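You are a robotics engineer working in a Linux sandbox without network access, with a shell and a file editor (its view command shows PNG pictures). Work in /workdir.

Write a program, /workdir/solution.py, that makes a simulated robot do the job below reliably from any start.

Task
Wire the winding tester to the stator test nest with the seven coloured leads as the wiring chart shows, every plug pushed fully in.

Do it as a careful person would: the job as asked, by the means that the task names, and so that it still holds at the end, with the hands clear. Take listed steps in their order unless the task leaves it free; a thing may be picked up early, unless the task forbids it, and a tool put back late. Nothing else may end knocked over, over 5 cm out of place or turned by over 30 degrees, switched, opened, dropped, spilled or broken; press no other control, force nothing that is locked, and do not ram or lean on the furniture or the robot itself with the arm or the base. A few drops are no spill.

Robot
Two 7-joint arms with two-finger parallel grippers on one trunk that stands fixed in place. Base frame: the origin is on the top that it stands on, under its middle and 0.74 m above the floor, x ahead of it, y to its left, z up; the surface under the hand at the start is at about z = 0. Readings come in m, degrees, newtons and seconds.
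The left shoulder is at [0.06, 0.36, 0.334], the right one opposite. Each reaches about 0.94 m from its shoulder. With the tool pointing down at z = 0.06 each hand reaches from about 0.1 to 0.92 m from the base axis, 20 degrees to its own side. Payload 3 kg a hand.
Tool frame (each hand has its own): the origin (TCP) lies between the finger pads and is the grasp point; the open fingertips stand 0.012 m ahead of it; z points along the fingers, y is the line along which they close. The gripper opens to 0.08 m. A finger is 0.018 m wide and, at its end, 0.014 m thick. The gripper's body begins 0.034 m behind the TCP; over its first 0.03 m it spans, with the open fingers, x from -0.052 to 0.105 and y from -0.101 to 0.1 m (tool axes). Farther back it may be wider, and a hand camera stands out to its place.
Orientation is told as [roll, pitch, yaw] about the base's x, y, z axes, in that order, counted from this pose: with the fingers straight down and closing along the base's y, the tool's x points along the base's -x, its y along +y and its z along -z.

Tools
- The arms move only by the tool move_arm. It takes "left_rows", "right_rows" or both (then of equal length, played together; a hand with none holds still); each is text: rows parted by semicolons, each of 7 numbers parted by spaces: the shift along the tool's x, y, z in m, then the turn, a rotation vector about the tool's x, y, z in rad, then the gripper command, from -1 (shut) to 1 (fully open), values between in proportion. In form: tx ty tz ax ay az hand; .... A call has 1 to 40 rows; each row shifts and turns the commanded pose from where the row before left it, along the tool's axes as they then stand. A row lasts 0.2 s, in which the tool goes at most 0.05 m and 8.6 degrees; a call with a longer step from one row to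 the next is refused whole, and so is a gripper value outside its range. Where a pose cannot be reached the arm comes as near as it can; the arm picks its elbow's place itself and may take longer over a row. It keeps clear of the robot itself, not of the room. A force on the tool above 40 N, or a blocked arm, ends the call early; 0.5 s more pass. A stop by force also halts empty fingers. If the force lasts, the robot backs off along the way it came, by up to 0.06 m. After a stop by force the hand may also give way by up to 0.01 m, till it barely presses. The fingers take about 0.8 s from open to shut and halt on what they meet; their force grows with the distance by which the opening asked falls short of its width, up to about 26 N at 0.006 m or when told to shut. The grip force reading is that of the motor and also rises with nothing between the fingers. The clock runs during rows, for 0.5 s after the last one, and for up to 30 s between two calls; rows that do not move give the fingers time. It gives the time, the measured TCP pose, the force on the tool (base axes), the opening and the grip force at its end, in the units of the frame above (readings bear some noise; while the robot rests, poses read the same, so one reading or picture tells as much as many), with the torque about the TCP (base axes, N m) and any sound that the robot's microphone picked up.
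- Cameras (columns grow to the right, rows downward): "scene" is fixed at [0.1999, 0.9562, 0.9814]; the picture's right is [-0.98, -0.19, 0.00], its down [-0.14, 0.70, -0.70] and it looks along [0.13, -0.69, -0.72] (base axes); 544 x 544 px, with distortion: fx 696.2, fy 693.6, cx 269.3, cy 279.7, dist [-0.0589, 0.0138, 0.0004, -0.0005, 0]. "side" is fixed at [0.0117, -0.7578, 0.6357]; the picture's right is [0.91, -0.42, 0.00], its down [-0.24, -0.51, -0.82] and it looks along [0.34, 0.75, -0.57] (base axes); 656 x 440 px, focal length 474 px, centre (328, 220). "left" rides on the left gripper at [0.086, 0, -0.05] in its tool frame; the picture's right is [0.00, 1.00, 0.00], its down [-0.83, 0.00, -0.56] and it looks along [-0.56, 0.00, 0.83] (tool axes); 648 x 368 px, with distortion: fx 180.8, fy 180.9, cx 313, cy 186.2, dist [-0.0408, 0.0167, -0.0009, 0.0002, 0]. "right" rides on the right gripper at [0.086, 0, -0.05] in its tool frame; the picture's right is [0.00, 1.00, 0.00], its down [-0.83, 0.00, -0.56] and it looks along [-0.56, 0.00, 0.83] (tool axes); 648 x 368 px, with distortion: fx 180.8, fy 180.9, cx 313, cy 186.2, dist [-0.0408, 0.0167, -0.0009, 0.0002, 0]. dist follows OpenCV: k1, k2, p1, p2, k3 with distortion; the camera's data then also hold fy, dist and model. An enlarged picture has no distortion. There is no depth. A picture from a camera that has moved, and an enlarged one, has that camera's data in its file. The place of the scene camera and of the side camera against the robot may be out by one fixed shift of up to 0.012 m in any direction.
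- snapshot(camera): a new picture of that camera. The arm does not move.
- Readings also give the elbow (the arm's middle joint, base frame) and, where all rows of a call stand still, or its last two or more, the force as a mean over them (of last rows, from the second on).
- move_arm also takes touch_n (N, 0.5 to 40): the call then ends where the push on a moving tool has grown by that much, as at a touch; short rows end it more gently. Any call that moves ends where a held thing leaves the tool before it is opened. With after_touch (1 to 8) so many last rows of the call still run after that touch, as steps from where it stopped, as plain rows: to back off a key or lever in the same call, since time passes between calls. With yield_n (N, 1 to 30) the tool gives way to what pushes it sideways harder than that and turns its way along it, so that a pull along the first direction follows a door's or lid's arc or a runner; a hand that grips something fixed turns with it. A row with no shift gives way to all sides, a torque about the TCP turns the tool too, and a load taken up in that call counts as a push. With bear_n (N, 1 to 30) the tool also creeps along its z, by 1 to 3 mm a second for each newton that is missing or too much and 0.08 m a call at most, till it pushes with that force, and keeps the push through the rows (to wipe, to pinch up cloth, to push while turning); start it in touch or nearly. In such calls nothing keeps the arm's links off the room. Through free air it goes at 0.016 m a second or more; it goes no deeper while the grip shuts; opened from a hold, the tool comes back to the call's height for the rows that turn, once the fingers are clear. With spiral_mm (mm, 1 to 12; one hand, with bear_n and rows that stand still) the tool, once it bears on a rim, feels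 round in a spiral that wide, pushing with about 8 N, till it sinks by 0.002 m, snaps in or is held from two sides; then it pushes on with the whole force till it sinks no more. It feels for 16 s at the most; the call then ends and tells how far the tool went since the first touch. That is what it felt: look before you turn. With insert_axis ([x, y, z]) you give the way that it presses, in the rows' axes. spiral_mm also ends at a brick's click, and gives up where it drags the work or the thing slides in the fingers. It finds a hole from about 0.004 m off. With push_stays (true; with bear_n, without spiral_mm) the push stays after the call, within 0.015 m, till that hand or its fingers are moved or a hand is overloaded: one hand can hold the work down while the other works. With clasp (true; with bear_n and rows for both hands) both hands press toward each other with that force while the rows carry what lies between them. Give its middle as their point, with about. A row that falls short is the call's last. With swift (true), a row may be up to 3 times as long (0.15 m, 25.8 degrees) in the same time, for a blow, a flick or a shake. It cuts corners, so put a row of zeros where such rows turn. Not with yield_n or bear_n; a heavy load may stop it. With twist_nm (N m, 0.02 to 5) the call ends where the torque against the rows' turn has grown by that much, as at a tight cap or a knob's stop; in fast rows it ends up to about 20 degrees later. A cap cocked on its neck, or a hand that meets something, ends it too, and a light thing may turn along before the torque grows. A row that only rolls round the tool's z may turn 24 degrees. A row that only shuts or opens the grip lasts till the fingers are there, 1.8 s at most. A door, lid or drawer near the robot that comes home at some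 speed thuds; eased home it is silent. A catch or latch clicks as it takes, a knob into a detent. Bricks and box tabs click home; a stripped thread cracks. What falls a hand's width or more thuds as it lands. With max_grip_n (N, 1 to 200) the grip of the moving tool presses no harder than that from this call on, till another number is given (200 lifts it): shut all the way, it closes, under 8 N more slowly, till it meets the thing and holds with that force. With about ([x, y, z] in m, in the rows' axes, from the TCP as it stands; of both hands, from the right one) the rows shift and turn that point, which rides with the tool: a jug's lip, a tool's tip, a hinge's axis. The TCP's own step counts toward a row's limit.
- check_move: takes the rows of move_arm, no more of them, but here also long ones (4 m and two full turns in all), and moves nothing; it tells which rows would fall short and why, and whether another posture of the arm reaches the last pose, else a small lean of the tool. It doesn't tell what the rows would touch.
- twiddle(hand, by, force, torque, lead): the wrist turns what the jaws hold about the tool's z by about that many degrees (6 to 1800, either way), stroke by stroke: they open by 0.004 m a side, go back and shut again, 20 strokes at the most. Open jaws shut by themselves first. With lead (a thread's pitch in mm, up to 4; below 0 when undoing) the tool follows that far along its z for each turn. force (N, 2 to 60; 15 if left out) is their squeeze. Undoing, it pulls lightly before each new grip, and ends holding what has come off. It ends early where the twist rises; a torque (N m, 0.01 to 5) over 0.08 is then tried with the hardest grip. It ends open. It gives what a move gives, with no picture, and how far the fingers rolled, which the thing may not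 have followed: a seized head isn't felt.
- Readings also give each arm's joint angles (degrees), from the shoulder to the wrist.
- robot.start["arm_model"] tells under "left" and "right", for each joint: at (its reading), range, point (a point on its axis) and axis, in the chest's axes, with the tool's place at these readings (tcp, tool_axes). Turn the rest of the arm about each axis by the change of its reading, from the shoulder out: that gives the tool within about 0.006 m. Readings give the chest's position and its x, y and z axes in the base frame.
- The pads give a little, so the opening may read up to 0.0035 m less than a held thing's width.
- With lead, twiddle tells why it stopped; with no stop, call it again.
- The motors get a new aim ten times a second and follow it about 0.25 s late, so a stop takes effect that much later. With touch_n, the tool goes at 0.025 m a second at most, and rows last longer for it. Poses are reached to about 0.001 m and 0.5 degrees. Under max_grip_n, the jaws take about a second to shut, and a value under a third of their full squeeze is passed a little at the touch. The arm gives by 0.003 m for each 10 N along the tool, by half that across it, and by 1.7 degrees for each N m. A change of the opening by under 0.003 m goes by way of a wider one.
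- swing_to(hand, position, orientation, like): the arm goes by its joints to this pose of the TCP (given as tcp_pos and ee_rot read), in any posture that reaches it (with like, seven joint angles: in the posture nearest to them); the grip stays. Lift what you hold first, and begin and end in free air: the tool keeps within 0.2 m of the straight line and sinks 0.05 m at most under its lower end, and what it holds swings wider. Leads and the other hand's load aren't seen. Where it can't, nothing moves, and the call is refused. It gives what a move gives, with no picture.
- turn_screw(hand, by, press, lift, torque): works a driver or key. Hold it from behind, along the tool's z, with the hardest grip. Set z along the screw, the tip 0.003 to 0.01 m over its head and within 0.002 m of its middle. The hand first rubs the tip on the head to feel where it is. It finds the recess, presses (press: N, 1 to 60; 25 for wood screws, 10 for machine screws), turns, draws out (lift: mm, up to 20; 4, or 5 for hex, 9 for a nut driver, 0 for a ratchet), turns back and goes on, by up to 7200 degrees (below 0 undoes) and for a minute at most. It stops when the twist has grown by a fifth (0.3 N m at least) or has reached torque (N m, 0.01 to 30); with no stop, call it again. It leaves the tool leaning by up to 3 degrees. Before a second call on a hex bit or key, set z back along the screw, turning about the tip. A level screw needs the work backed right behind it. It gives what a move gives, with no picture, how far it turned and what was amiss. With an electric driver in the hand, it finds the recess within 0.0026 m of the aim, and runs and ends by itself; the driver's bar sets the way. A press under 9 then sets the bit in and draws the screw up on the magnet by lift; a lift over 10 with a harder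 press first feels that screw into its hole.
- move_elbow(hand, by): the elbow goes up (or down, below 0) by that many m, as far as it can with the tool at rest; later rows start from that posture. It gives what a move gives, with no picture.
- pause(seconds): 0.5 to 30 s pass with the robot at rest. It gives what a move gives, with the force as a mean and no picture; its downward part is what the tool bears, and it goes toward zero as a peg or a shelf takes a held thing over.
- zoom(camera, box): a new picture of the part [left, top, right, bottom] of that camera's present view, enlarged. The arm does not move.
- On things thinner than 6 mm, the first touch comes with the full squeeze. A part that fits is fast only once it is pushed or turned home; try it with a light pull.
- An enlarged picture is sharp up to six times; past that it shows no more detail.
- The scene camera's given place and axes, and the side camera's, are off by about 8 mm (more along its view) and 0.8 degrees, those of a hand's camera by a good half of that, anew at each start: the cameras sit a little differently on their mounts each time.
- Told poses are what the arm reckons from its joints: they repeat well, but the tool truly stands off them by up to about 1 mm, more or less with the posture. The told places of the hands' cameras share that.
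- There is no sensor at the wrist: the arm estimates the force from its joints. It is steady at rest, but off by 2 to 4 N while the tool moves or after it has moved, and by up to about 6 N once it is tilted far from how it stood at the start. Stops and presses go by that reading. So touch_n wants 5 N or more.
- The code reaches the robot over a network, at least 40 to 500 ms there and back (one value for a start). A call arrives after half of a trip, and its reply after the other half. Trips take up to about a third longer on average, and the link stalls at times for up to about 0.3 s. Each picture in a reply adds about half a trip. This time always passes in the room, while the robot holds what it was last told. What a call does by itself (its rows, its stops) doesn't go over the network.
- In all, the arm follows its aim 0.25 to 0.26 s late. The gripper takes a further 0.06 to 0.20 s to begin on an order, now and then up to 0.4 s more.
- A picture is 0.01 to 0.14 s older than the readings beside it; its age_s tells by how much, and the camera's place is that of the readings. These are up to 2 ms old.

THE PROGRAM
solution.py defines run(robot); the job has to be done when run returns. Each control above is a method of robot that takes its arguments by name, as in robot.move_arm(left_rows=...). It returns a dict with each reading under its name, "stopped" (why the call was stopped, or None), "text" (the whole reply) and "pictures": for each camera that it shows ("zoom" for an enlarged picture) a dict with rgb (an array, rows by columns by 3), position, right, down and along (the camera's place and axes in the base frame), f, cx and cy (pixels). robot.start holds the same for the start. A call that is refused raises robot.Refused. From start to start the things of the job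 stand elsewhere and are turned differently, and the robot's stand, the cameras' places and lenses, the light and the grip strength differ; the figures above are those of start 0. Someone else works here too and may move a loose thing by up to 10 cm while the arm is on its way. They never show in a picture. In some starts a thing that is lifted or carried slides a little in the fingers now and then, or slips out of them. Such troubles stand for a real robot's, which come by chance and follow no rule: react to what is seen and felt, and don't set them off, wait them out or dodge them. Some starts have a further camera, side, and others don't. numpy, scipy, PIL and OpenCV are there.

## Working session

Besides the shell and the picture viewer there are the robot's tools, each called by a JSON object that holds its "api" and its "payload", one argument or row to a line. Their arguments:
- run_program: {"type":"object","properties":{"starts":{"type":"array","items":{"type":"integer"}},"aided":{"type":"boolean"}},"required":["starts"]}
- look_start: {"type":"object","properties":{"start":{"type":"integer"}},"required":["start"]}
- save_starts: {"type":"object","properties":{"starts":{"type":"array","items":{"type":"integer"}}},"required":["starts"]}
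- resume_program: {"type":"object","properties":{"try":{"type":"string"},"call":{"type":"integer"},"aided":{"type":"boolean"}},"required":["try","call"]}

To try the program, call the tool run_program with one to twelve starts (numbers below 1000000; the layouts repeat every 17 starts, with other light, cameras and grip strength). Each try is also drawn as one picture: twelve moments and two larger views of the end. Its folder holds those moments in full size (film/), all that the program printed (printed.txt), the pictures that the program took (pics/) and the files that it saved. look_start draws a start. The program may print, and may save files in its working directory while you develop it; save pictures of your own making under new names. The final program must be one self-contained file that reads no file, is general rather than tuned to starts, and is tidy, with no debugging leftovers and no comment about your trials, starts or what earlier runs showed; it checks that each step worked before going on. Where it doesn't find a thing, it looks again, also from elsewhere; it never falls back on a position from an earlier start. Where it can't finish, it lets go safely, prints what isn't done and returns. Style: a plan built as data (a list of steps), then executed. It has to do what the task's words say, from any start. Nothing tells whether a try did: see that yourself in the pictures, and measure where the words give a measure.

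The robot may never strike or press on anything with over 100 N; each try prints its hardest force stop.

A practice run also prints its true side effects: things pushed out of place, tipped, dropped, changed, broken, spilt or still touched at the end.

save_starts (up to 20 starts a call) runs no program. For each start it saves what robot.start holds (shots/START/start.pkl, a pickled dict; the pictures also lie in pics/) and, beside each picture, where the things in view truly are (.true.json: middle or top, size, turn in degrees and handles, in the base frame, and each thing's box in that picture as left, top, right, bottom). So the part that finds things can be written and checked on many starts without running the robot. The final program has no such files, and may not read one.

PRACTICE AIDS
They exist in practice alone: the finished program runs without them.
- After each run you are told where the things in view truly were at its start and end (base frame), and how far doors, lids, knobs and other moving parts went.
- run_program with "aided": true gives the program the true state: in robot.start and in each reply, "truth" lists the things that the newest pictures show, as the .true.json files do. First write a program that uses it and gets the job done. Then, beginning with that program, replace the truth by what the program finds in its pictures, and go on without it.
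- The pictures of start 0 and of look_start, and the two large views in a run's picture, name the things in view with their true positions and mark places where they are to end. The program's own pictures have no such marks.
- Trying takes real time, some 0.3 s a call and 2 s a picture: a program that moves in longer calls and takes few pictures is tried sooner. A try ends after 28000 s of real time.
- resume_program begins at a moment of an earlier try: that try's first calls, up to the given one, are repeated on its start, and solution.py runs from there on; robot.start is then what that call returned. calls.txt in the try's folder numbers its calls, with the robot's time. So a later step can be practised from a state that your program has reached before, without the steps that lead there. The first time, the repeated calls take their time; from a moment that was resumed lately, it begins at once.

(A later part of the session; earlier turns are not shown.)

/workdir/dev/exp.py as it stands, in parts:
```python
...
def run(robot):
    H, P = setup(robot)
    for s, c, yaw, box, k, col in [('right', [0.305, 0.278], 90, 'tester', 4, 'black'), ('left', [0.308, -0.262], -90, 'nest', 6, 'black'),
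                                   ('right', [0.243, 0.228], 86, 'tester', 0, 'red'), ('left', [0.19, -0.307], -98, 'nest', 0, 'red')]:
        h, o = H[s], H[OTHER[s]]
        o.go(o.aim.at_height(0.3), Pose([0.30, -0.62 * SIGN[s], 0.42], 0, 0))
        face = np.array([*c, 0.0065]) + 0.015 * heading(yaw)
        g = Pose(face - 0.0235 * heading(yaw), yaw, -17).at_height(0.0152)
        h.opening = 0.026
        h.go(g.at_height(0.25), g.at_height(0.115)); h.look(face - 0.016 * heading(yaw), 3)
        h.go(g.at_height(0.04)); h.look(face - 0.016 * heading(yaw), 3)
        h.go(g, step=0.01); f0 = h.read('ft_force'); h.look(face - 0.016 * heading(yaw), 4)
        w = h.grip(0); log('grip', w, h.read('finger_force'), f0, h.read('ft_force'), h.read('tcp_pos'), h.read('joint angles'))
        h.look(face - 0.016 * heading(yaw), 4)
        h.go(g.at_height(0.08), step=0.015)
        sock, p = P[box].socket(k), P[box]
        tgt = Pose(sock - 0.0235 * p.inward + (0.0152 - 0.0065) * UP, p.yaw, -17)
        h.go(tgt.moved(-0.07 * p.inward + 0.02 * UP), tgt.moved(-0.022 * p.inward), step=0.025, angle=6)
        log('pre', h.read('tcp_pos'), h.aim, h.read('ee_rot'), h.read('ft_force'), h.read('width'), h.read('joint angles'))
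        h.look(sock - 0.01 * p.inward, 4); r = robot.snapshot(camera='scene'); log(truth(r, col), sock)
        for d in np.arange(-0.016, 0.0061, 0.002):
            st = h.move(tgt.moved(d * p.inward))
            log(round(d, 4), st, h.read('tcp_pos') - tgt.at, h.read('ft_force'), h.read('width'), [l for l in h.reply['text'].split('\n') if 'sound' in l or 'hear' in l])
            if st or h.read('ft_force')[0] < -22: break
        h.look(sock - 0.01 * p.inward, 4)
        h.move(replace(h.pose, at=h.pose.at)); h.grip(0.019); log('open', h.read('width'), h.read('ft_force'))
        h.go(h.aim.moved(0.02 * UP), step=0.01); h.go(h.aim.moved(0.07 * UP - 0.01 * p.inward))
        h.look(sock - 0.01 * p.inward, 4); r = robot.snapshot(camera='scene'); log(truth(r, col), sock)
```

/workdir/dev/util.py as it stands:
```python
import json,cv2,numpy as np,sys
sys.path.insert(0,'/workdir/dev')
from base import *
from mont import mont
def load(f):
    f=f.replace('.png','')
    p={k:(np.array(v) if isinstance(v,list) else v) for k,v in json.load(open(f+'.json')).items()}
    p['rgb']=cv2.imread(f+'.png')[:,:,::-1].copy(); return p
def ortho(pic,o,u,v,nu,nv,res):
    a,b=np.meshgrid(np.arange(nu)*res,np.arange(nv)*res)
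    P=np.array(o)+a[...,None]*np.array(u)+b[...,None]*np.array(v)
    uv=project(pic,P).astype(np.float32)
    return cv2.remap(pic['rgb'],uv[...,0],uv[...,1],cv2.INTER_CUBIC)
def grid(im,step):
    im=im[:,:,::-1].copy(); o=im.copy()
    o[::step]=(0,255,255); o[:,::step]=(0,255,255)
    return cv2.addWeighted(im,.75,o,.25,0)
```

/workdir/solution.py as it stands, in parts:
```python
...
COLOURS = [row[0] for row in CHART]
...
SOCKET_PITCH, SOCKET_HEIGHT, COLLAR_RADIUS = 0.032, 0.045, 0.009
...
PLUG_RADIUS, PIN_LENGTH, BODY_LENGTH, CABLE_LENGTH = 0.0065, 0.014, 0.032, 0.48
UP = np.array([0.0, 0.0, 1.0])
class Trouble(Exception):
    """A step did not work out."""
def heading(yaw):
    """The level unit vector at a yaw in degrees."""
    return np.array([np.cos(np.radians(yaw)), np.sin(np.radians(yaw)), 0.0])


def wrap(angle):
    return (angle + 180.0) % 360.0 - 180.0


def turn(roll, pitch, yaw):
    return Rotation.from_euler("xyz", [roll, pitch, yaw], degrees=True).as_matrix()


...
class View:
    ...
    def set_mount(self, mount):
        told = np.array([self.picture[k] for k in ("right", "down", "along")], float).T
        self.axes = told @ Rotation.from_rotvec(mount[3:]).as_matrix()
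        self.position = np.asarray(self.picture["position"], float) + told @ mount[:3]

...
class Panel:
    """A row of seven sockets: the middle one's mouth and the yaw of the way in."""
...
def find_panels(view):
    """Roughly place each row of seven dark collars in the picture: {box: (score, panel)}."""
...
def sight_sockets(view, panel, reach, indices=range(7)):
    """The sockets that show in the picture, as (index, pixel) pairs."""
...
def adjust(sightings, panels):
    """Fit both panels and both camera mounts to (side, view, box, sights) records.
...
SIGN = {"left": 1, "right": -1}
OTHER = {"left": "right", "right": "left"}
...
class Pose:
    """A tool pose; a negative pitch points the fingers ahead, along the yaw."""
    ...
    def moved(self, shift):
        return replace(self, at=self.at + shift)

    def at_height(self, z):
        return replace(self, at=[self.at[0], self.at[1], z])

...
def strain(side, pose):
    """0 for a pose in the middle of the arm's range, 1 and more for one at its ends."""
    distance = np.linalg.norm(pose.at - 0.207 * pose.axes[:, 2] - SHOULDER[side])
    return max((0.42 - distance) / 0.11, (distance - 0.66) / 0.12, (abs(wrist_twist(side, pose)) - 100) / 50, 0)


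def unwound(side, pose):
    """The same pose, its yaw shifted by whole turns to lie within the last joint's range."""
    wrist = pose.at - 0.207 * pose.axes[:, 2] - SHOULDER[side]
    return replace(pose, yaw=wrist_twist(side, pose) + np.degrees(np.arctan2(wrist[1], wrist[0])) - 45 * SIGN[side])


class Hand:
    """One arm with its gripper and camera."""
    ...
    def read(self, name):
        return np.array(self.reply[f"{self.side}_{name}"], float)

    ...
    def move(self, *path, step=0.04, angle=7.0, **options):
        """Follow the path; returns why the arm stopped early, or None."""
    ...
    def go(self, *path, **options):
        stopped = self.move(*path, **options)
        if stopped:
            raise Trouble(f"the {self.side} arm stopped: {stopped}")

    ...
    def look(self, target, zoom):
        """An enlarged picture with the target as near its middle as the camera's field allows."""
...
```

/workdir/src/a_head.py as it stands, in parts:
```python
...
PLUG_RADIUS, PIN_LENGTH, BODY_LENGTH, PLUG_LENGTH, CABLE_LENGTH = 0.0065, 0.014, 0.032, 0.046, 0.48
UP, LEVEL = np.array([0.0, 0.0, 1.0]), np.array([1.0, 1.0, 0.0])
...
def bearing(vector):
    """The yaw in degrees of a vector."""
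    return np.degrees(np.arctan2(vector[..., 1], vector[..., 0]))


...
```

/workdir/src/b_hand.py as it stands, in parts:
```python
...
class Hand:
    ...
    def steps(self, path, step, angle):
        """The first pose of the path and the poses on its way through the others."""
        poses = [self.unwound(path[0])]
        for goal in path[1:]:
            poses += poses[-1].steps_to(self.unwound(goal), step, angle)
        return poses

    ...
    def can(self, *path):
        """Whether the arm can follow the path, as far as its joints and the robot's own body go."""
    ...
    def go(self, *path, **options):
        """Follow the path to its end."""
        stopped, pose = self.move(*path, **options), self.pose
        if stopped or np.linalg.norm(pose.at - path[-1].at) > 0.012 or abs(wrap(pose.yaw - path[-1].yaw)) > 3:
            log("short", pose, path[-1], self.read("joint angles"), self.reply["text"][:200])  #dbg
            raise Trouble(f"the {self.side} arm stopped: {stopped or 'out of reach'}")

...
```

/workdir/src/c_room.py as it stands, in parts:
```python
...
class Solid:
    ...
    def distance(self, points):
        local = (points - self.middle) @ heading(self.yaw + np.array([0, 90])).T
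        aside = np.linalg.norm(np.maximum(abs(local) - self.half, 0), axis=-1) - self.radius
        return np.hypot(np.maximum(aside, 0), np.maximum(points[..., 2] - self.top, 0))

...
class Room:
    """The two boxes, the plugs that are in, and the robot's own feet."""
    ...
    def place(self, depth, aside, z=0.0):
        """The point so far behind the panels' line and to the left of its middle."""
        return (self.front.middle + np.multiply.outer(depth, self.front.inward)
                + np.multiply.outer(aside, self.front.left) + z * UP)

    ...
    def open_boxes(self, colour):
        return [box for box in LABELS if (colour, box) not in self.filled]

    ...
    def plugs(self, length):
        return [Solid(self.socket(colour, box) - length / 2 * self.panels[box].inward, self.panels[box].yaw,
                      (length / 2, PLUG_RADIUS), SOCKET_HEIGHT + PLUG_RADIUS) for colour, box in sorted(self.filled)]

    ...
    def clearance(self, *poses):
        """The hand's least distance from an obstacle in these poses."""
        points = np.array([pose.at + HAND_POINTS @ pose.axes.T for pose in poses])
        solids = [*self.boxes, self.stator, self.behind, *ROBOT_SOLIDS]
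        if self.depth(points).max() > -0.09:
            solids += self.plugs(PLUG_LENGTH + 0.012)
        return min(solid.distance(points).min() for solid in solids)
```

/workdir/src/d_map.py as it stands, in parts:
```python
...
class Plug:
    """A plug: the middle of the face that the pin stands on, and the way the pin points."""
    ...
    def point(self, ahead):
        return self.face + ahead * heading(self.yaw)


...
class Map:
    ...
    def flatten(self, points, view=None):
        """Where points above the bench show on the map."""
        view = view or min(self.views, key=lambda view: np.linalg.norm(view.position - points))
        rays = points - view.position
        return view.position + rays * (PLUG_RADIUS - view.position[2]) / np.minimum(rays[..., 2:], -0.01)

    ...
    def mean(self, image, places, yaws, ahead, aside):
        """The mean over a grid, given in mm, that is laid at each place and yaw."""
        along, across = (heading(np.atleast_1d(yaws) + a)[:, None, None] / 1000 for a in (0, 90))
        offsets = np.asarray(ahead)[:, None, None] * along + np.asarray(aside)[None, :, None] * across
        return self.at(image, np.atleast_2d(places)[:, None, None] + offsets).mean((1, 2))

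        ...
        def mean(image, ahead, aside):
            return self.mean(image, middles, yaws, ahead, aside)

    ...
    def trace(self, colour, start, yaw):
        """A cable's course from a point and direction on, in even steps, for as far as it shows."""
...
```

```bash
cd /workdir && cat > src/f_job.py <<'EOF'


# ---------------------------------------------------------------- the job

GRIP_BACK, GRIP_HEIGHT, GRIP_PITCH = 0.0235, 0.0152, -18.0
CARRY_HEIGHT, HOVER_HEIGHT, TRAVEL_HEIGHT = 0.088, 0.115, 0.22
STANDOFF, MARGIN = PIN_LENGTH + 0.008, 0.007


def plug_grip(face, yaw):
    """The tool pose that holds a level plug by the rear of its body."""
    return Pose(face - GRIP_BACK * heading(yaw) + (GRIP_HEIGHT - PLUG_RADIUS) * UP, yaw, GRIP_PITCH)


@dataclass
class End:
    """A loose end: its plug (None if hidden), and the cable's course with the run from the plug's face."""
    colour: str
    plug: Plug
    course: np.ndarray
    run: np.ndarray


class Job:
    """The steps of the plan and what they have found out."""

    def __init__(self, robot):
        self.hands = {side: Hand(robot, side) for side in SIGN}
        self.hand = self.hands["left"]
        self.room = self.map = None
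        self.setbacks = 0
        self.random = np.random.default_rng(0)

    # ------------------------------------------------------------ moving about

    def travel(self, hand, goal):
        """To a pose by way of a height that is clear of everything on the bench."""
        here = hand.pose
        hand.go(here.at_height(max(here.at[2], TRAVEL_HEIGHT)), goal.at_height(max(goal.at[2], TRAVEL_HEIGHT)), goal)

    def park(self, hand):
        goal = Pose([0.32, 0.62 * hand.sign, 0.42])
        if np.linalg.norm(hand.pose.at - goal.at) > 0.02:
            self.travel(hand, goal)

    def use(self, hand):
        """Give this hand the bench to itself."""
        self.park(self.hands[OTHER[hand.side]])
        self.hand = hand

    def free(self, hand, *path, margin=MARGIN):
        """Whether the hand keeps within its range and off all obstacles along the path."""
        if max(hand.strain(pose) for pose in path) > 1 or self.room.clearance(path[0], path[-1]) < margin:
            return False
        poses = hand.steps(path, 0.03, 15)
        return max(hand.strain(pose) for pose in poses) <= 1 and self.room.clearance(*poses) >= margin

    def let_go(self):
        """Open the working hand and lift it clear, after a step that went wrong."""
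        hand = self.hand
        hand.grip(max(hand.opening, 0.019))
        hand.move(hand.pose.at_height(max(hand.pose.at[2], TRAVEL_HEIGHT)))

    # ------------------------------------------------------------ looking

    def overlook(self, place):
        """A picture of the bench from each hand, the two held to the left and right of a place."""
        views, nudge = [], self.random.uniform(-1, 1, 3) * [0.03, 0.06, 0.02] * min(self.setbacks, 1)
        for hand in (self.hand, self.hands[OTHER[self.hand.side]]):
            self.travel(hand, Pose(place + nudge + [0, 0.21 * hand.sign, 0.31], 0, 20))
            views.append(hand.look(hand.pose.at * LEVEL - [0.045, 0, 0], 1.55))
        return views

    def find_boxes(self):
        """Place both rows of sockets, and learn how the hand cameras sit on their mounts."""
        rough, panels, sightings = {}, {}, []
        for view in self.overlook(np.array([0.33, 0, 0])):
            for box, found in find_panels(view).items():
                rough[box] = max(found, rough.get(box, found), key=lambda pair: pair[0])
        guesses = [panel.middle for _, panel in rough.values()] + [np.array([0.45, y, 0.045]) for y in (0.15, -0.15)]
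        while len(panels) < 2:
            if not guesses:
                raise Trouble("the sockets of the tester and the nest are not in view")
            guess = guesses.pop(0)
            self.use(self.hands["left" if guess[1] < 0 else "right"])
            self.travel(self.hand, Pose([guess[0] - 0.12, np.clip(guess[1], -0.25, 0.25), 0.2], 0, 15))
            view = self.hand.look(guess, 1.8)
            for box, (score, panel) in find_panels(view).items():
                log("panel", box, score, panel, len(sight_sockets(view, panel, 0.005)))  #dbg
                if box not in panels and len(sight_sockets(view, panel, 0.005)) == 7:
                    panels[box] = panel
        self.room = Room(panels)
        for hand in (self.hand, self.hands[OTHER[self.hand.side]]):
            self.use(hand)
            aside = np.clip(self.room.aside(np.array([0.45, -0.1 * hand.sign, 0])), -0.16, 0.16)
            stations = [(0, 15, 0.12, 0.2, 0), (-40, -15, 0.14, 0.15, 0), (0, -15, 0.1, 0.13, 0),
                        (30, -15, 0.14, 0.15, 0.1), (0, -10, 0.1, 0.16, 0.2)]
            for k, (yaw, pitch, back, z, along) in enumerate(stations):
                target = self.room.place(0, aside + along * hand.sign, SOCKET_HEIGHT)
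                yaw = self.room.front.yaw + yaw * hand.sign
                pose = Pose(target - back * heading(yaw), yaw, pitch).at_height(z)
                if hand.strain(pose) < 1:
                    hand.go(pose) if k else self.travel(hand, pose)
                    view = hand.look(target, 2.0)
                    sightings += [(hand.side, view, box, sights) for box, panel in panels.items()
                                  if (sights := sight_sockets(view, panel, 0.012))]
        panels, mounts, misfit = adjust(sightings, panels)
        log("boxes", panels, mounts, misfit, [(s[0][0], s[2][0], len(s[3])) for s in sightings])  #dbg
        if misfit > 0.0012 or len({(side, box) for side, _, box, _ in sightings}) < 3:
            raise Trouble("the pictures of the sockets do not agree")
        self.room = Room(panels)
        for side, hand in self.hands.items():
            hand.mount = mounts[side]

    def survey(self):
        """Map the bench in front of the boxes."""
        views = self.overlook(self.room.place(-0.118, 0))
        self.map = Map(views, self.room, self.room.place(-0.17, 0), np.array([0.27, 0.6]), 0.001)
        self.map.shown = []  #dbg

    def loose_ends(self, colour):
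        """The ends of a lead that are not plugged in, as far as the map shows them."""
        count, anchor, ends = len(self.room.open_boxes(colour)), self.room.anchor(colour), []
        for plug in self.map.plugs(colour, count + 1):
            course = self.map.trace(colour, plug.point(-PLUG_LENGTH), plug.yaw + 180)
            if len(course) > 4:
                ends.append(End(colour, plug, course, PLUG_LENGTH + TRACE_STEP * np.arange(len(course))))
        if not ends and anchor is not None:
            course = self.map.trace(colour, self.map.flatten(anchor), self.room.front.yaw + 180)
            if len(course) > 12:
                ends.append(End(colour, None, course[::-1],
                                PLUG_LENGTH + CABLE_LENGTH - TRACE_STEP * np.arange(len(course))[::-1]))
        self.map.shown += ends[:count]  #dbg
        return ends[:count]

    def close_look(self, colour, point):
        view = self.hand.look(point, 3)
        return Map([view], self.room, point, np.array([0.06, 0.06]), 0.0005)

    def order_of_leads(self):
        """The leads nearest to the boxes first: the leads that are in will come to lie over them."""
        self.survey()
        courses = {colour: [end.course for end in self.loose_ends(colour)] for colour in COLOURS}
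        dump(self.map)  #dbg
        return sorted(COLOURS, key=lambda colour: -max((self.room.depth(c).mean() for c in courses[colour]), default=0))

    # ------------------------------------------------------------ one lead

    def connect(self, colour):
        """Plug in both ends of a lead, first shifting an end that the fingers cannot get at."""
        for _ in range(8):
            if not self.room.open_boxes(colour):
                return
            self.survey()
            ends = self.loose_ends(colour)
            log("==", colour, self.hand.reply["time_s"], [(e.plug, len(e.course)) for e in ends], dump(self.map))  #dbg
            if not ends:
                raise Trouble(f"the {colour} lead is not in view")
            choice = self.choose_plug(ends)
            if choice:
                self.plug_in(*choice)
            else:
                self.shift(ends)
        if self.room.open_boxes(colour):
            raise Trouble(f"the {colour} lead does not come to lie where it can be gripped")

    def lies_free(self, bench, plug):
        """Whether nothing lies over a plug or where the fingers go beside it."""
        others = bench.others(plug.colour)
        beside = bench.mean(np.maximum(others, bench.shares[plug.colour]), plug.face, plug.yaw,
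                            range(-36, -11, 3), [*range(-26, -10, 2), *range(12, 27, 2)])[0]
        over = bench.mean(others, plug.face, plug.yaw, range(-44, 1, 2), [-3, 0, 3])[0]
        log("lies", plug.colour, round(beside, 3), round(over, 3))  #dbg
        return beside < 0.06 and over < 0.06

    def route(self, hand, grip, colour, box):
        """The way from a gripped plug to the air in front of its socket, or None."""
        room, anchor = self.room, self.room.anchor(colour)
        panel = room.panels[box]
        ready = plug_grip(room.socket(colour, box) - STANDOFF * panel.inward, panel.yaw)
        for z, depth in product((CARRY_HEIGHT, 0.135), (-0.19, -0.15, -0.11) if anchor is None else (-0.13, -0.09)):
            lifted = grip.at_height(z)
            drawn = lifted.moved(min(0, depth - room.depth(grip.at)) * panel.inward)
            if anchor is not None and np.linalg.norm(drawn.at - anchor) > CABLE_LENGTH - 0.02:
                drawn = lifted.moved((drawn.at - lifted.at) / 2 + 0.1 * (anchor - drawn.at) * LEVEL)
            before = ready.moved((depth - room.depth(ready.at)) * panel.inward).at_height(z)
            path = [lifted, drawn, before, ready.at_height(CARRY_HEIGHT)]
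            if hand.strain(ready) <= 1 and self.free(hand, *path):
                return path
        return None

    def choose_plug(self, ends):
        """The hand, plug and box for a plug that can be taken as it lies, or None."""
        room, colour, options = self.room, ends[0].colour, []
        for end, hand in product(ends, self.hands.values()):
            if end.plug and self.lies_free(self.map, end.plug):
                grip, boxes = plug_grip(end.plug.face, end.plug.yaw), room.open_boxes(colour)
                box = boxes[0] if room.aside(end.course[0]) > room.aside(end.course[-1]) else boxes[-1]
                if self.free(hand, grip, grip.at_height(TRAVEL_HEIGHT), margin=MARGIN + 0.003):
                    path = self.route(hand, grip, colour, box)
                    if path:
                        swing = abs(hand.unwound(grip).yaw - hand.unwound(path[-1]).yaw)
                        cost = (hand.strain(grip) + hand.strain(path[-1]) + swing / 100 - 8 * room.depth(grip.at)
                                + self.setbacks * self.random.random())
                        options.append((cost, hand, end.plug, box, [grip.at_height(TRAVEL_HEIGHT), grip, *path]))
        for _, hand, plug, box, path in sorted(options, key=lambda option: option[0]):
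            self.use(hand)
            self.approach(hand)
            if hand.can(*path):
                return plug, box
        return None

    def approach(self, hand):
        """Bring a parked hand in over the bench."""
        if abs(hand.pose.at[1]) > 0.6:
            self.travel(hand, Pose([0.35, 0.2 * hand.sign, 0.31]))

    def descend(self, grip):
        """Lower the open fingers to the bench."""
        self.hand.go(grip.at_height(0.04))
        self.hand.move(grip, step=0.004, touch_n=12)
        if self.hand.pose.at[2] > grip.at[2] + 0.006:
            raise Trouble("the fingers came down on something")

    def pick(self, plug):
        """Look at a plug from close by and grip it."""
        hand = self.hand
        hand.opening = 0.025
        self.travel(hand, plug_grip(plug.face, plug.yaw).at_height(HOVER_HEIGHT))
        for _ in range(3):
            bench = self.close_look(plug.colour, plug.point(-0.016))
            seen = min(bench.plugs(plug.colour, 2), default=None, key=lambda p: np.linalg.norm(p.face - plug.face))
            log("hover", plug, seen, truth(hand, plug.colour), dump(bench, seen, "close"))  #dbg
            if seen is None or abs(wrap(seen.yaw - plug.yaw)) > 45:
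                raise Trouble(f"the {plug.colour} plug is no longer there")
            seen.face = seen.point(-0.003)
            settled = np.linalg.norm(seen.face - plug.face) < 0.008 and abs(wrap(seen.yaw - plug.yaw)) < 8
            plug, grip = seen, plug_grip(seen.face, seen.yaw)
            if not self.free(hand, grip, grip.at_height(HOVER_HEIGHT), margin=MARGIN - 0.002):
                raise Trouble(f"the {plug.colour} plug is out of the hand's reach")
            hand.go(grip.at_height(HOVER_HEIGHT))
            if settled:
                break
        self.lies_free(bench, plug)  #dbg
        self.descend(grip)
        width = hand.grip(0)
        log("grip", width, hand.pose.at - grip.at, hand.read("ft_force"), hand.read("joint angles"))  #dbg
        if not 0.0105 < width < 0.0138:
            raise Trouble(f"the fingers did not close on the {plug.colour} plug alone")
        return grip

    def plug_in(self, plug, box):
        """Take a plug to its socket and push it home."""
        hand, colour = self.hand, plug.colour
        path = self.route(hand, self.pick(plug), colour, box)
        if not path:
            raise Trouble(f"there is no free way for the {colour} plug")
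        hand.look(hand.pose.at, 4)  #dbg
        log("held0", held_truth(hand, colour))  #dbg
        hand.go(path[0], step=0.02)
        hand.go(*path[1:], step=0.03, angle=6)
        try:
            self.push_home(colour, box)
        except Trouble:
            hand.move(hand.pose.at_height(CARRY_HEIGHT).moved(-0.03 * self.room.panels[box].inward), step=0.02)
            if hand.read("width") > 0.002:
                self.lay_down(colour, hand.pose.at, GRIP_BACK, 0)
            raise
        self.room.filled.add((colour, box))
        self.setbacks = 0

    def push_home(self, colour, box):
        hand, panel, socket = self.hand, self.room.panels[box], self.room.socket(colour, box)
        seat, inward = plug_grip(socket, panel.yaw), panel.inward
        hand.go(seat.moved(-STANDOFF * inward), step=0.012)
        view = hand.look(hand.pose.at, 4)
        log("held1", held_truth(hand, colour), hand.read("width"), hand.pose, hand.read("ft_force"), hand.read("joint angles"))  #dbg
        if not 0.0105 < hand.read("width") < 0.0138:
            raise Trouble(f"the {colour} plug slipped from the fingers")
        hand.go(seat.moved(-(PIN_LENGTH + 0.004) * inward))
        stopped = hand.move(seat.moved(0.010 * inward), step=0.0015, touch_n=18)
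        log("push", stopped, hand.pose.at - seat.at, hand.read("ft_force"), hand.reply.get("heard"), hand.read("width"))  #dbg
        if (hand.pose.at - seat.at) @ inward < -0.007:
            hand.go(seat.moved(-(PIN_LENGTH + 0.002) * inward))
            hand.move(hand.pose, hand.pose, bear_n=18, spiral_mm=5, insert_axis=list(inward @ hand.pose.axes))
            log("spiral", hand.reply["text"][:300], hand.pose.at - seat.at, hand.read("ft_force"), hand.reply.get("heard"))  #dbg
            if (hand.pose.at - seat.at) @ inward < -0.007:
                hand.move(seat.moved(-STANDOFF * inward))
                raise Trouble(f"the {colour} plug does not go into the {box}")
        hand.grip(0.019)
        hand.go(hand.pose.moved(0.02 * UP), step=0.01)
        hand.go(hand.pose.moved(0.07 * UP - 0.01 * inward))
        view = hand.look(socket - 0.02 * inward, 4)
        log("seated", socket, truth(hand, colour))  #dbg

    # ------------------------------------------------------------ shifting a lead by its cable

    def cable_grips(self, end):
        """Ways to grip the cable, as (cost, pose, opening, run, turn of the hand from the cable's way)."""
        bench, anchor = self.map, self.room.anchor(end.colour)
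        yaws, others = bearing(-np.gradient(end.course, axis=0)), bench.others(end.colour)
        own = bench.mean(cv2.dilate(bench.shares[end.colour], np.ones((3, 3), np.uint8)), end.course, yaws, [-8, -4, 0, 4, 8], [0])
        usable = (end.run > PLUG_LENGTH + 0.01) & (own > 0.4) & (end.run < CABLE_LENGTH - (0 if anchor is None else 0.05))
        for skew in (0, -28, 28, -52, 52):
            opening = 0.015 + 0.022 * np.tan(np.radians(abs(skew)))
            half = 500 * opening + 16
            mess = bench.mean(others, end.course, yaws + skew, range(-10, 11, 4), np.linspace(-half, half, 25))
            costs = end.run + 2 * mess + 0.0012 * abs(skew) + 0.2 * (1 - own)
            costs += 0.04 * self.setbacks * self.random.random(len(costs))
            for k, flip, (pitch, z) in product(np.flatnonzero(usable), (0, 180), ((0, 0.0132), (GRIP_PITCH, GRIP_HEIGHT))):
                yield (costs[k] + 0.0001 * flip - 0.0005 * pitch,
                       Pose(end.course[k], yaws[k] + skew + flip, pitch).at_height(z), opening, end.run[k], flip, skew)

    def shift(self, ends):
        """Lift an end by its cable and lay it where the fingers can get at the plug."""
        options = [(cost + 0.05 * hand.strain(grip), hand, end, grip, *rest) for end in ends
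                   for cost, grip, *rest in self.cable_grips(end) for hand in self.hands.values()]
        refusals = 0
        for _, hand, end, grip, opening, run, flip, skew in sorted(options, key=lambda option: option[0]):
            if hand.strain(grip) < 0.9 - 0.05 * refusals and self.free(hand, grip, grip.at_height(TRAVEL_HEIGHT), margin=MARGIN + 0.004):
                self.use(hand)
                self.approach(hand)
                if hand.can(grip.at_height(TRAVEL_HEIGHT), grip):
                    break
                refusals += 1
        else:
            raise Trouble(f"neither hand can get at the {ends[0].colour} lead")
        log("shift", hand.side, grip, round(run, 3), flip, skew)  #dbg
        hand.opening = opening
        self.travel(hand, grip.at_height(HOVER_HEIGHT))
        bench = self.close_look(end.colour, grip.at)
        dump(bench, None, "close")  #dbg
        shifts, turns = (a.ravel() for a in np.meshgrid(np.arange(-0.02, 0.0201, 0.0005), [-16, -8, 0, 8, 16]))
        places = grip.at + shifts[:, None] * heading(grip.yaw - skew + 90)
        scores = bench.mean(bench.shares[end.colour], places, grip.yaw - skew + turns, range(-10, 11, 2), [-2, -1, 0, 1, 2])
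        best = np.argmax(scores - 5 * abs(shifts))
        if scores[best] < 0.3:
            raise Trouble(f"the {end.colour} lead is no longer there")
        grip = replace(grip, at=places[best])
        if not self.free(hand, grip, grip.at_height(HOVER_HEIGHT), margin=MARGIN - 0.002):
            raise Trouble(f"the {end.colour} lead is out of the hand's reach")
        self.descend(grip)
        width = hand.grip(0)
        log("cable grip", shifts[best], scores[best], width, hand.pose.at - grip.at)  #dbg
        if width < 0.0012:
            raise Trouble(f"the fingers missed the {end.colour} lead")
        self.lay_down(end.colour, end.plug.face if end.plug else end.course[0], run, flip)

    def lay_down(self, colour, face, run, flip):
        """Lay the plug at `face`, whose lead is held `run` from it, on a clear part of the bench."""
        room, hand, anchor, start = self.room, self.hand, self.room.anchor(colour), self.hand.pose
        depths, asides, yaws = (a.ravel() for a in np.meshgrid(
            np.arange(-0.29, -0.1, 0.012), np.arange(-0.44, 0.44, 0.02), start.yaw - flip + np.arange(-90, 91, 15.0)))
        spots, heights = room.place(depths, asides), np.full(len(yaws), np.clip(run + 0.025, CARRY_HEIGHT, 0.24))
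        leash = np.inf if anchor is None else PLUG_LENGTH + CABLE_LENGTH - run - 0.035
        anchor = start.at if anchor is None else anchor
        spare = leash ** 2 - np.sum(((spots - anchor) * LEVEL) ** 2, axis=1)
        heights = np.minimum(heights, anchor[2] + np.sqrt(np.maximum(spare, 0)))
        trails = np.minimum(np.clip(1.3 * (run - heights), 0, run), np.linalg.norm((face - spots) * LEVEL, axis=1))
        yaws = np.where(trails > 0.03, bearing(face - spots), yaws)
        faces = spots + trails[:, None] * heading(yaws)
        drops = faces - np.minimum(run + 0.01, trails + 0.16)[:, None] * heading(yaws)
        palms = np.array([faces - back * heading(yaws) + side * heading(yaws + 90) + 0.04 * UP
                          for back, side in ((0.03, -0.105), (0.03, 0.105), (0.14, 0))])
        costs = (3 * np.maximum(room.depth(palms).max(0) + 0.08, 0)
                 + 5 * np.maximum(0.035 - np.min([solid.distance(palms).min(0) for solid in ROBOT_SOLIDS], axis=0), 0)
                 + 1.5 * self.map.mean(cv2.blur(self.map.others(colour), (9, 9)), faces, yaws, range(-50, 21, 7), range(-35, 36, 7))
                 + 0.15 * np.linalg.norm((spots - start.at) * LEVEL, axis=1) + 0.0005 * abs(wrap(yaws + flip - start.yaw))
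                 + 0.02 * self.setbacks * self.random.random(len(yaws)))
        costs[(spare < 0) | (np.linalg.norm(drops - anchor, axis=1) > leash)] = np.inf
        for k in np.argsort(costs)[:np.isfinite(costs).sum()]:
            pitch = start.pitch if run < PLUG_LENGTH else 0
            path = [start.at_height(max(start.at[2], 0.07)), Pose(spots[k] + heights[k] * UP, yaws[k] + flip, pitch),
                    Pose(drops[k] + 0.021 * UP, yaws[k] + flip, pitch)]
            later = plug_grip(faces[k], yaws[k])
            if (min(other.strain(later) for other in self.hands.values()) < 0.8 and self.free(hand, *path)
                    and abs(hand.unwound(path[1]).yaw - start.yaw) < 150 and hand.can(*path)):
                break
        else:
            raise Trouble(f"there is no place for the {colour} lead")
        log("lay", round(costs[k], 3), faces[k], yaws[k], "trail", trails[k], path[1], path[2])  #dbg
        hand.go(*path[:2], step=0.02, angle=6)
        hand.go(path[2], step=0.012)
        hand.grip(0.022)
        hand.go(hand.pose.at_height(CARRY_HEIGHT), step=0.025)

    # ------------------------------------------------------------ the end

    def inspect(self):
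        for box, panel in self.room.panels.items():
            self.use(min(self.hands.values(), key=lambda hand: hand.strain(plug_grip(panel.middle, panel.yaw))))
            for along in (-0.055, 0.055):
                target = panel.middle + along * panel.left - 0.025 * panel.inward
                self.travel(self.hand, Pose(target + 0.04 * panel.inward, panel.yaw, 15).at_height(0.19))
                self.hand.look(target, 4)
                log("inspect", box, [(t["name"], t["centre"]) for t in self.hand.truth if "plug" in t["name"]])  #dbg

    def withdraw(self):
        for hand in (self.hand, self.hands[OTHER[self.hand.side]]):
            self.park(hand)


def run(robot):
    job = Job(robot)
    job.find_boxes()
    plan = [("connect", colour) for colour in job.order_of_leads()] + [("inspect",), ("withdraw",)]
    log(plan)  #dbg
    for name, *details in plan:
        for attempt in range(5):
            try:
                getattr(job, name)(*details)
                break
            except Trouble as trouble:
                log("TROUBLE", trouble)  #dbg
                job.setbacks += 1
                job.let_go()
    print("in:", len(job.room.filled))
EOF
cat > dev/dbg.py <<'EOF'


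_LOG = open('log.txt', 'w')
_N = [0]
def _f(x):
    if isinstance(x, np.ndarray): return np.round(x, 4).tolist()
    if isinstance(x, (float, np.floating)): return round(float(x), 4)
    if isinstance(x, Pose): return 'Pose(%s y%.1f p%.1f r%.1f)' % (_f(x.at), x.yaw, x.pitch, x.roll)
    if isinstance(x, Plug): return 'Plug(%s y%.1f s%.2f)' % (_f(x.face[:2]), x.yaw, x.score)
    if isinstance(x, Panel): return 'Panel(%s y%.2f)' % (_f(x.middle), x.yaw)
    if isinstance(x, (list, tuple)): return [_f(v) for v in x]
    if isinstance(x, dict): return {k: _f(v) for k, v in x.items()}
    return x
def log(*a):
    print(*[_f(x) for x in a], file=_LOG, flush=True)
def truth(hand, c):
    return [(t['centre'], t.get('tilt')) for t in hand.truth if c in t['name'] and 'plug' in t['name']]
def held_truth(hand, c):
    p = hand.pose; R = turn(0, 0, p.yaw)
    return [((np.array(a) - p.at) @ R * 1000, b) for a, b in truth(hand, c) if np.linalg.norm(np.array(a) - p.at) < 0.05]
_BGR = {'red':(0,0,255),'yellow':(0,255,255),'blue':(255,80,0),'white':(255,255,255),'black':(255,0,255),'orange':(0,140,255),'green':(0,255,0)}
def dump(m, plug=None, name='map'):
    im = np.clip(m.rgb[:, :, ::-1] * 1.3, 0, 255).astype(np.uint8).copy()
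    px = lambda p: tuple(int(round(x)) for x in ((p[:2] - m.low) / m.step)[::-1])
    ends = getattr(m, 'shown', [])
    for e in ends:
        for p in e.course: cv2.circle(im, px(p), 1, (255, 255, 0), -1)
    for p in [e.plug for e in ends] + [plug]:
        if p is None: continue
        l = heading(p.yaw + 90) * 0.009
        cv2.polylines(im, [np.array([px(p.face+l), px(p.point(0.014)), px(p.face-l), px(p.point(-0.032)-l), px(p.point(-0.032)+l)])], True, _BGR[p.colour], 1)
    _N[0] += 1
    f = '%s_%03d.jpg' % (name, _N[0])
    cv2.imwrite(f, im[::-1, ::-1], [cv2.IMWRITE_JPEG_QUALITY, 92])
    return f
EOF
cat > dev/build.sh <<'EOF'
#!/bin/bash
# build.sh [final]
cd /workdir
if [ "$1" = final ]; then cat src/*.py | grep -v '#dbg$' > solution.py; else cat src/*.py dev/dbg.py > solution.py; fi
python3 -m py_compile solution.py && wc -l solution.py
EOF
chmod +x dev/build.sh; dev/build.sh
cat > /tmp/b.py <<'EOF'
exec(open('/workdir/dev/off.py').read())
import os; os.chdir('/tmp'); exec(open('/workdir/dev/dbg.py').read()); os.chdir('/workdir')
cal=pickle.load(open('/tmp/cal.pkl','rb'))
class R:
    class Refused(Exception): pass
    def check_move(s,**k): return {'text':'ok'}
for s in [0,1,2,3,5,6,9,10,11,13,14,16]:
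    fs=sorted(glob.glob(f'runs/005_start{s}/pics/*zoom.png'))
    vs=[view(f) for f in fs[:2]]
    P,M=cal[s]; r=R(); r.start=pickle.load(open(f'shots/{s}/start.pkl','rb'))
    job=Job(r); job.room=Room({b:Panel(*p) for b,p in P.items()})
    vs[0].set_mount(M['left']); vs[1].set_mount(M['right'])
    job.overlook=lambda p: vs; job.use=lambda h: setattr(job,'hand',h); job.approach=lambda h: None
    t=time.time(); os.chdir('/tmp'); order=job.order_of_leads(); os.chdir('/workdir'); t1=time.time()
    out=[]
    for c in order:
        e=job.loose_ends(c); ch=job.choose_plug(e)
        out.append('%s%d%s'%(c[:3],len(e),'' if not ch else '>'+job.hand.side[0]+ch[1][0]))
    print(s,'%.1f %.1f'%(t1-t,time.time()-t1),out)
EOF
python3 /tmp/b.py
```

```text
1056 solution.py
0 1.5 1.2 ['blu2', 'ora2>rt', 'yel2>ln', 'bla2>rt', 'gre2>ln', 'red2>rt', 'whi2']
1 1.4 1.2 ['yel2', 'ora2>rt', 'blu2', 'bla2>ln', 'gre2>rt', 'red2>ln', 'whi2>ln']
2 1.4 1.1 ['ora2>rt', 'blu2', 'yel2>rt', 'bla2>rt', 'gre2', 'red2>rt', 'whi2>rt']
3 1.3 1.0 ['blu2', 'ora2', 'yel2>ln', 'bla2>rt', 'gre2', 'red2', 'whi2>ln']
5 1.3 1.1 ['gre2', 'ora2>rt', 'yel2>rt', 'blu2', 'bla2>rt', 'whi2', 'red2>rt']
6 1.3 1.1 ['bla2>rt', 'blu2', 'gre2>ln', 'ora2>rt', 'yel2>rt', 'red2>ln', 'whi2>ln']
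9 1.3 1.1 ['ora2', 'blu2', 'yel2', 'bla2>rt', 'gre2>rt', 'whi2', 'red2>rt']
10 1.4 1.1 ['bla2', 'blu2', 'ora2', 'yel2>ln', 'gre2>ln', 'red2>ln', 'whi2']
11 1.3 1.0 ['yel2', 'gre2', 'blu2', 'ora2>rt', 'bla2>rt', 'red2>ln', 'whi2>rt']
13 1.3 0.9 ['bla1', 'ora2', 'blu2', 'yel2>ln', 'gre2>ln', 'red2', 'whi2']
14 1.2 1.0 ['blu2', 'yel2>ln', 'ora2', 'bla2>ln', 'gre2>ln', 'red2', 'whi2>rt']
16 1.3 1.0 ['blu2', 'bla2>rt', 'ora2', 'yel2>rt', 'gre2>rt', 'red2>rt', 'whi2']
```

{"api": "run_program", "payload": {
  "starts": [0,1,3,6],
  "aided": true
}}

```text
start 0: the program ran to its end; ended at 254 s after 209 calls; force stops 0; side effects: none; picture: runs/008_start0/film.png
truly, at the start (base frame, m): white test lead middle [0.135, 0.035, 0.003]; white plug middle [0.187, 0.3, 0.006], turned 160.0 degrees; white plug middle [0.083, -0.23, 0.006], turned 108.0 degrees; red test lead middle [0.212, -0.038, 0.003]; red plug middle [0.243, 0.228, 0.006], turned -159.0 degrees; red plug middle [0.19, -0.307, 0.006], turned -21.0 degrees; green test lead middle [0.241, -0.123, 0.003]; green plug middle [0.163, 0.133, 0.006], turned -156.0 degrees; green plug middle [0.291, -0.386, 0.006], turned 18.0 degrees; black test lead middle [0.306, 0.008, 0.003]; black plug middle [0.305, 0.278, 0.006], turned 173.0 degrees; black plug middle [0.308, -0.262, 0.006], turned 84.0 degrees; yellow test lead middle [0.329, -0.08, 0.003]; yellow plug middle [0.327, 0.19, 0.006], turned 8.0 degrees; yellow plug middle [0.33, -0.35, 0.006], turned 166.0 degrees; orange test lead middle [0.386, 0.091, 0.003]
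truly, at the end (base frame, m): white test lead middle [0.135, 0.035, 0.003]; white plug middle [0.187, 0.3, 0.006], turned 160.0 degrees; white plug middle [0.083, -0.23, 0.006], turned 108.0 degrees; red test lead middle [0.212, -0.038, 0.003]; red plug middle [0.243, 0.228, 0.006], turned -159.0 degrees; red plug middle [0.19, -0.307, 0.006], turned -21.0 degrees; green test lead middle [0.241, -0.123, 0.003]; green plug middle [0.163, 0.133, 0.006], turned -156.0 degrees; green plug middle [0.291, -0.386, 0.006], turned 18.0 degrees; black test lead middle [0.301, 0.007, 0.003]; black plug middle [0.304, 0.277, 0.006], turned 25.0 degrees; black plug middle [0.308, -0.262, 0.006], turned 129.0 degrees; yellow test lead middle [0.32, -0.08, 0.003]; yellow plug middle [0.303, 0.187, 0.006], turned 3.0 degrees; yellow plug middle [0.33, -0.35, 0.006], turned 172.0 degrees; orange test lead middle [0.386, 0.091, 0.003]
in: 1

start 1: the program crashed; ended at 43 s after 16 calls; force stops 0; side effects: none; picture: runs/008_start1/film.png
truly, at the start (base frame, m): white test lead middle [0.167, 0.065, 0.003]; white plug middle [0.192, 0.334, 0.006], turned 168.0 degrees; white plug middle [0.143, -0.204, 0.006], turned 130.0 degrees; red test lead middle [0.254, 0.06, 0.003]; red plug middle [0.254, 0.33, 0.006], turned 39.0 degrees; red plug middle [0.253, -0.21, 0.006], turned 140.0 degrees; green test lead middle [0.265, -0.04, 0.003]; green plug middle [0.266, 0.23, 0.006], turned 176.0 degrees; green plug middle [0.266, -0.31, 0.006], turned 166.0 degrees; black test lead middle [0.296, 0.095, 0.003]; black plug middle [0.301, 0.366, 0.006], turned 173.0 degrees; black plug middle [0.292, -0.174, 0.006], turned 132.0 degrees; yellow test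 lead middle [0.424, -0.045, 0.003]; yellow plug middle [0.419, 0.225, 0.006], turned 177.0 degrees; yellow plug middle [0.43, -0.315, 0.006], turned 175.0 degrees; orange test lead middle [0.376, 0.121, 0.003]
truly, at the end (base frame, m): white test lead middle [0.167, 0.065, 0.003]; white plug middle [0.192, 0.334, 0.006], turned 168.0 degrees; white plug middle [0.143, -0.204, 0.006], turned 130.0 degrees; red test lead middle [0.254, 0.06, 0.003]; red plug middle [0.254, 0.33, 0.006], turned 39.0 degrees; red plug middle [0.253, -0.21, 0.006], turned 140.0 degrees; green test lead middle [0.265, -0.04, 0.003]; green plug middle [0.266, 0.23, 0.006], turned 176.0 degrees; green plug middle [0.266, -0.31, 0.006], turned 166.0 degrees; black test lead middle [0.296, 0.095, 0.003]; black plug middle [0.301, 0.366, 0.006], turned 173.0 degrees; black plug middle [0.292, -0.174, 0.006], turned 132.0 degrees; yellow test lead middle [0.424, -0.045, 0.003]; yellow plug middle [0.419, 0.225, 0.006], turned 177.0 degrees; yellow plug middle [0.43, -0.315, 0.006], turned 175.0 degrees; orange test lead middle [0.376, 0.121, 0.003]
Traceback (most recent call last):
  File "solution.py", line 1009, in run
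    job.find_boxes()
    ~~~~~~~~~~~~~~^^
  File "solution.py", line 687, in find_boxes
    raise Trouble("the sockets of the tester and the nest are not in view")
<run_path>.Trouble: the sockets of the tester and the nest are not in view

start 3: the program ran to its end; ended at 737 s after 442 calls; force stops 6, the hardest at 46 N; side effects: none; picture: runs/008_start3/film.png
truly, at the start (base frame, m): white test lead middle [0.2, 0.048, 0.003]; white plug middle [0.208, 0.318, 0.006], turned 171.0 degrees; white plug middle [0.192, -0.222, 0.006], turned 134.0 degrees; red test lead middle [0.237, 0.04, 0.003]; red plug middle [0.243, 0.31, 0.006], turned 38.0 degrees; red plug middle [0.231, -0.23, 0.006], turned 138.0 degrees; green test lead middle [0.26, -0.044, 0.003]; green plug middle [0.264, 0.226, 0.006], turned 175.0 degrees; green plug middle [0.257, -0.314, 0.006], turned 166.0 degrees; black test lead middle [0.293, 0.064, 0.003]; black plug middle [0.287, 0.334, 0.006], turned 175.0 degrees; black plug middle [0.301, -0.206, 0.006], turned 135.0 degrees; yellow test lead middle [0.33, -0.03, 0.003]; yellow plug middle [0.33, 0.24, 0.006], turned 178.0 degrees; yellow plug middle [0.33, -0.3, 0.006], turned 177.0 degrees; orange test lead middle [0.355, 0.05, 0.003]
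truly, at the end (base frame, m): white test lead middle [0.215, 0.013, 0.004]; white plug middle [0.174, 0.278, 0.006], turned -166.0 degrees; white plug middle [0.215, -0.255, 0.007], turned -4.0 degrees; red test lead middle [0.237, 0.04, 0.003]; red plug middle [0.243, 0.31, 0.006], turned 37.0 degrees; red plug middle [0.231, -0.23, 0.006], turned 138.0 degrees; green test lead middle [0.26, -0.044, 0.003]; green plug middle [0.264, 0.226, 0.006], turned 168.0 degrees; green plug middle [0.257, -0.314, 0.006], turned 170.0 degrees; black test lead middle [0.317, 0.061, 0.003]; black plug middle [0.287, 0.327, 0.006], turned 173.0 degrees; black plug middle [0.301, -0.205, 0.006], turned 31.0 degrees; yellow test lead middle [0.219, -0.134, 0.025]; yellow plug middle [0.432, -0.076, 0.045], turned -2.0 degrees; yellow plug middle [0.04, -0.209, 0.007], turned -30.0 degrees; orange test lead middle [0.262, -0.416, 0.004]
in: 1

start 6: the program crashed; ended at 44 s after 16 calls; force stops 0; side effects: none; picture: runs/008_start6/film.png
truly, at the start (base frame, m): white test lead middle [0.24, -0.115, 0.003]; white plug middle [0.179, 0.148, 0.006], turned 169.0 degrees; white plug middle [0.301, -0.378, 0.006], turned 171.0 degrees; red test lead middle [0.259, 0.109, 0.003]; red plug middle [0.273, 0.378, 0.006], turned 45.0 degrees; red plug middle [0.212, -0.153, 0.007], turned -116.0 degrees; green test lead middle [0.399, -0.118, 0.004]; green plug middle [0.439, 0.149, 0.007], turned -160.0 degrees; green plug middle [0.365, -0.386, 0.006], turned 14.0 degrees; black test lead middle [0.419, 0.077, 0.003]; black plug middle [0.416, 0.347, 0.006], turned 163.0 degrees; black plug middle [0.421, -0.193, 0.007], turned -100.0 degrees; yellow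 test lead middle [0.279, 0.002, 0.003]; yellow plug middle [0.217, 0.261, 0.007], turned -141.0 degrees; yellow plug middle [0.3, -0.267, 0.006], turned 89.0 degrees; orange test lead middle [0.359, 0.079, 0.003]
truly, at the end (base frame, m): white test lead middle [0.24, -0.115, 0.003]; white plug middle [0.179, 0.148, 0.006], turned 169.0 degrees; white plug middle [0.301, -0.378, 0.006], turned 171.0 degrees; red test lead middle [0.259, 0.109, 0.003]; red plug middle [0.273, 0.378, 0.006], turned 45.0 degrees; red plug middle [0.212, -0.153, 0.007], turned -116.0 degrees; green test lead middle [0.399, -0.118, 0.004]; green plug middle [0.439, 0.149, 0.007], turned -160.0 degrees; green plug middle [0.365, -0.386, 0.006], turned 14.0 degrees; black test lead middle [0.419, 0.077, 0.003]; black plug middle [0.416, 0.347, 0.006], turned 163.0 degrees; black plug middle [0.421, -0.193, 0.007], turned -100.0 degrees; yellow test lead middle [0.279, 0.002, 0.003]; yellow plug middle [0.217, 0.261, 0.007], turned -141.0 degrees; yellow plug middle [0.3, -0.267, 0.006], turned 89.0 degrees; orange test lead middle [0.359, 0.079, 0.003]
Traceback (most recent call last):
  File "solution.py", line 1009, in run
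    job.find_boxes()
    ~~~~~~~~~~~~~~^^
  File "solution.py", line 687, in find_boxes
    raise Trouble("the sockets of the tester and the nest are not in view")
<run_path>.Trouble: the sockets of the tester and the nest are not in view
```

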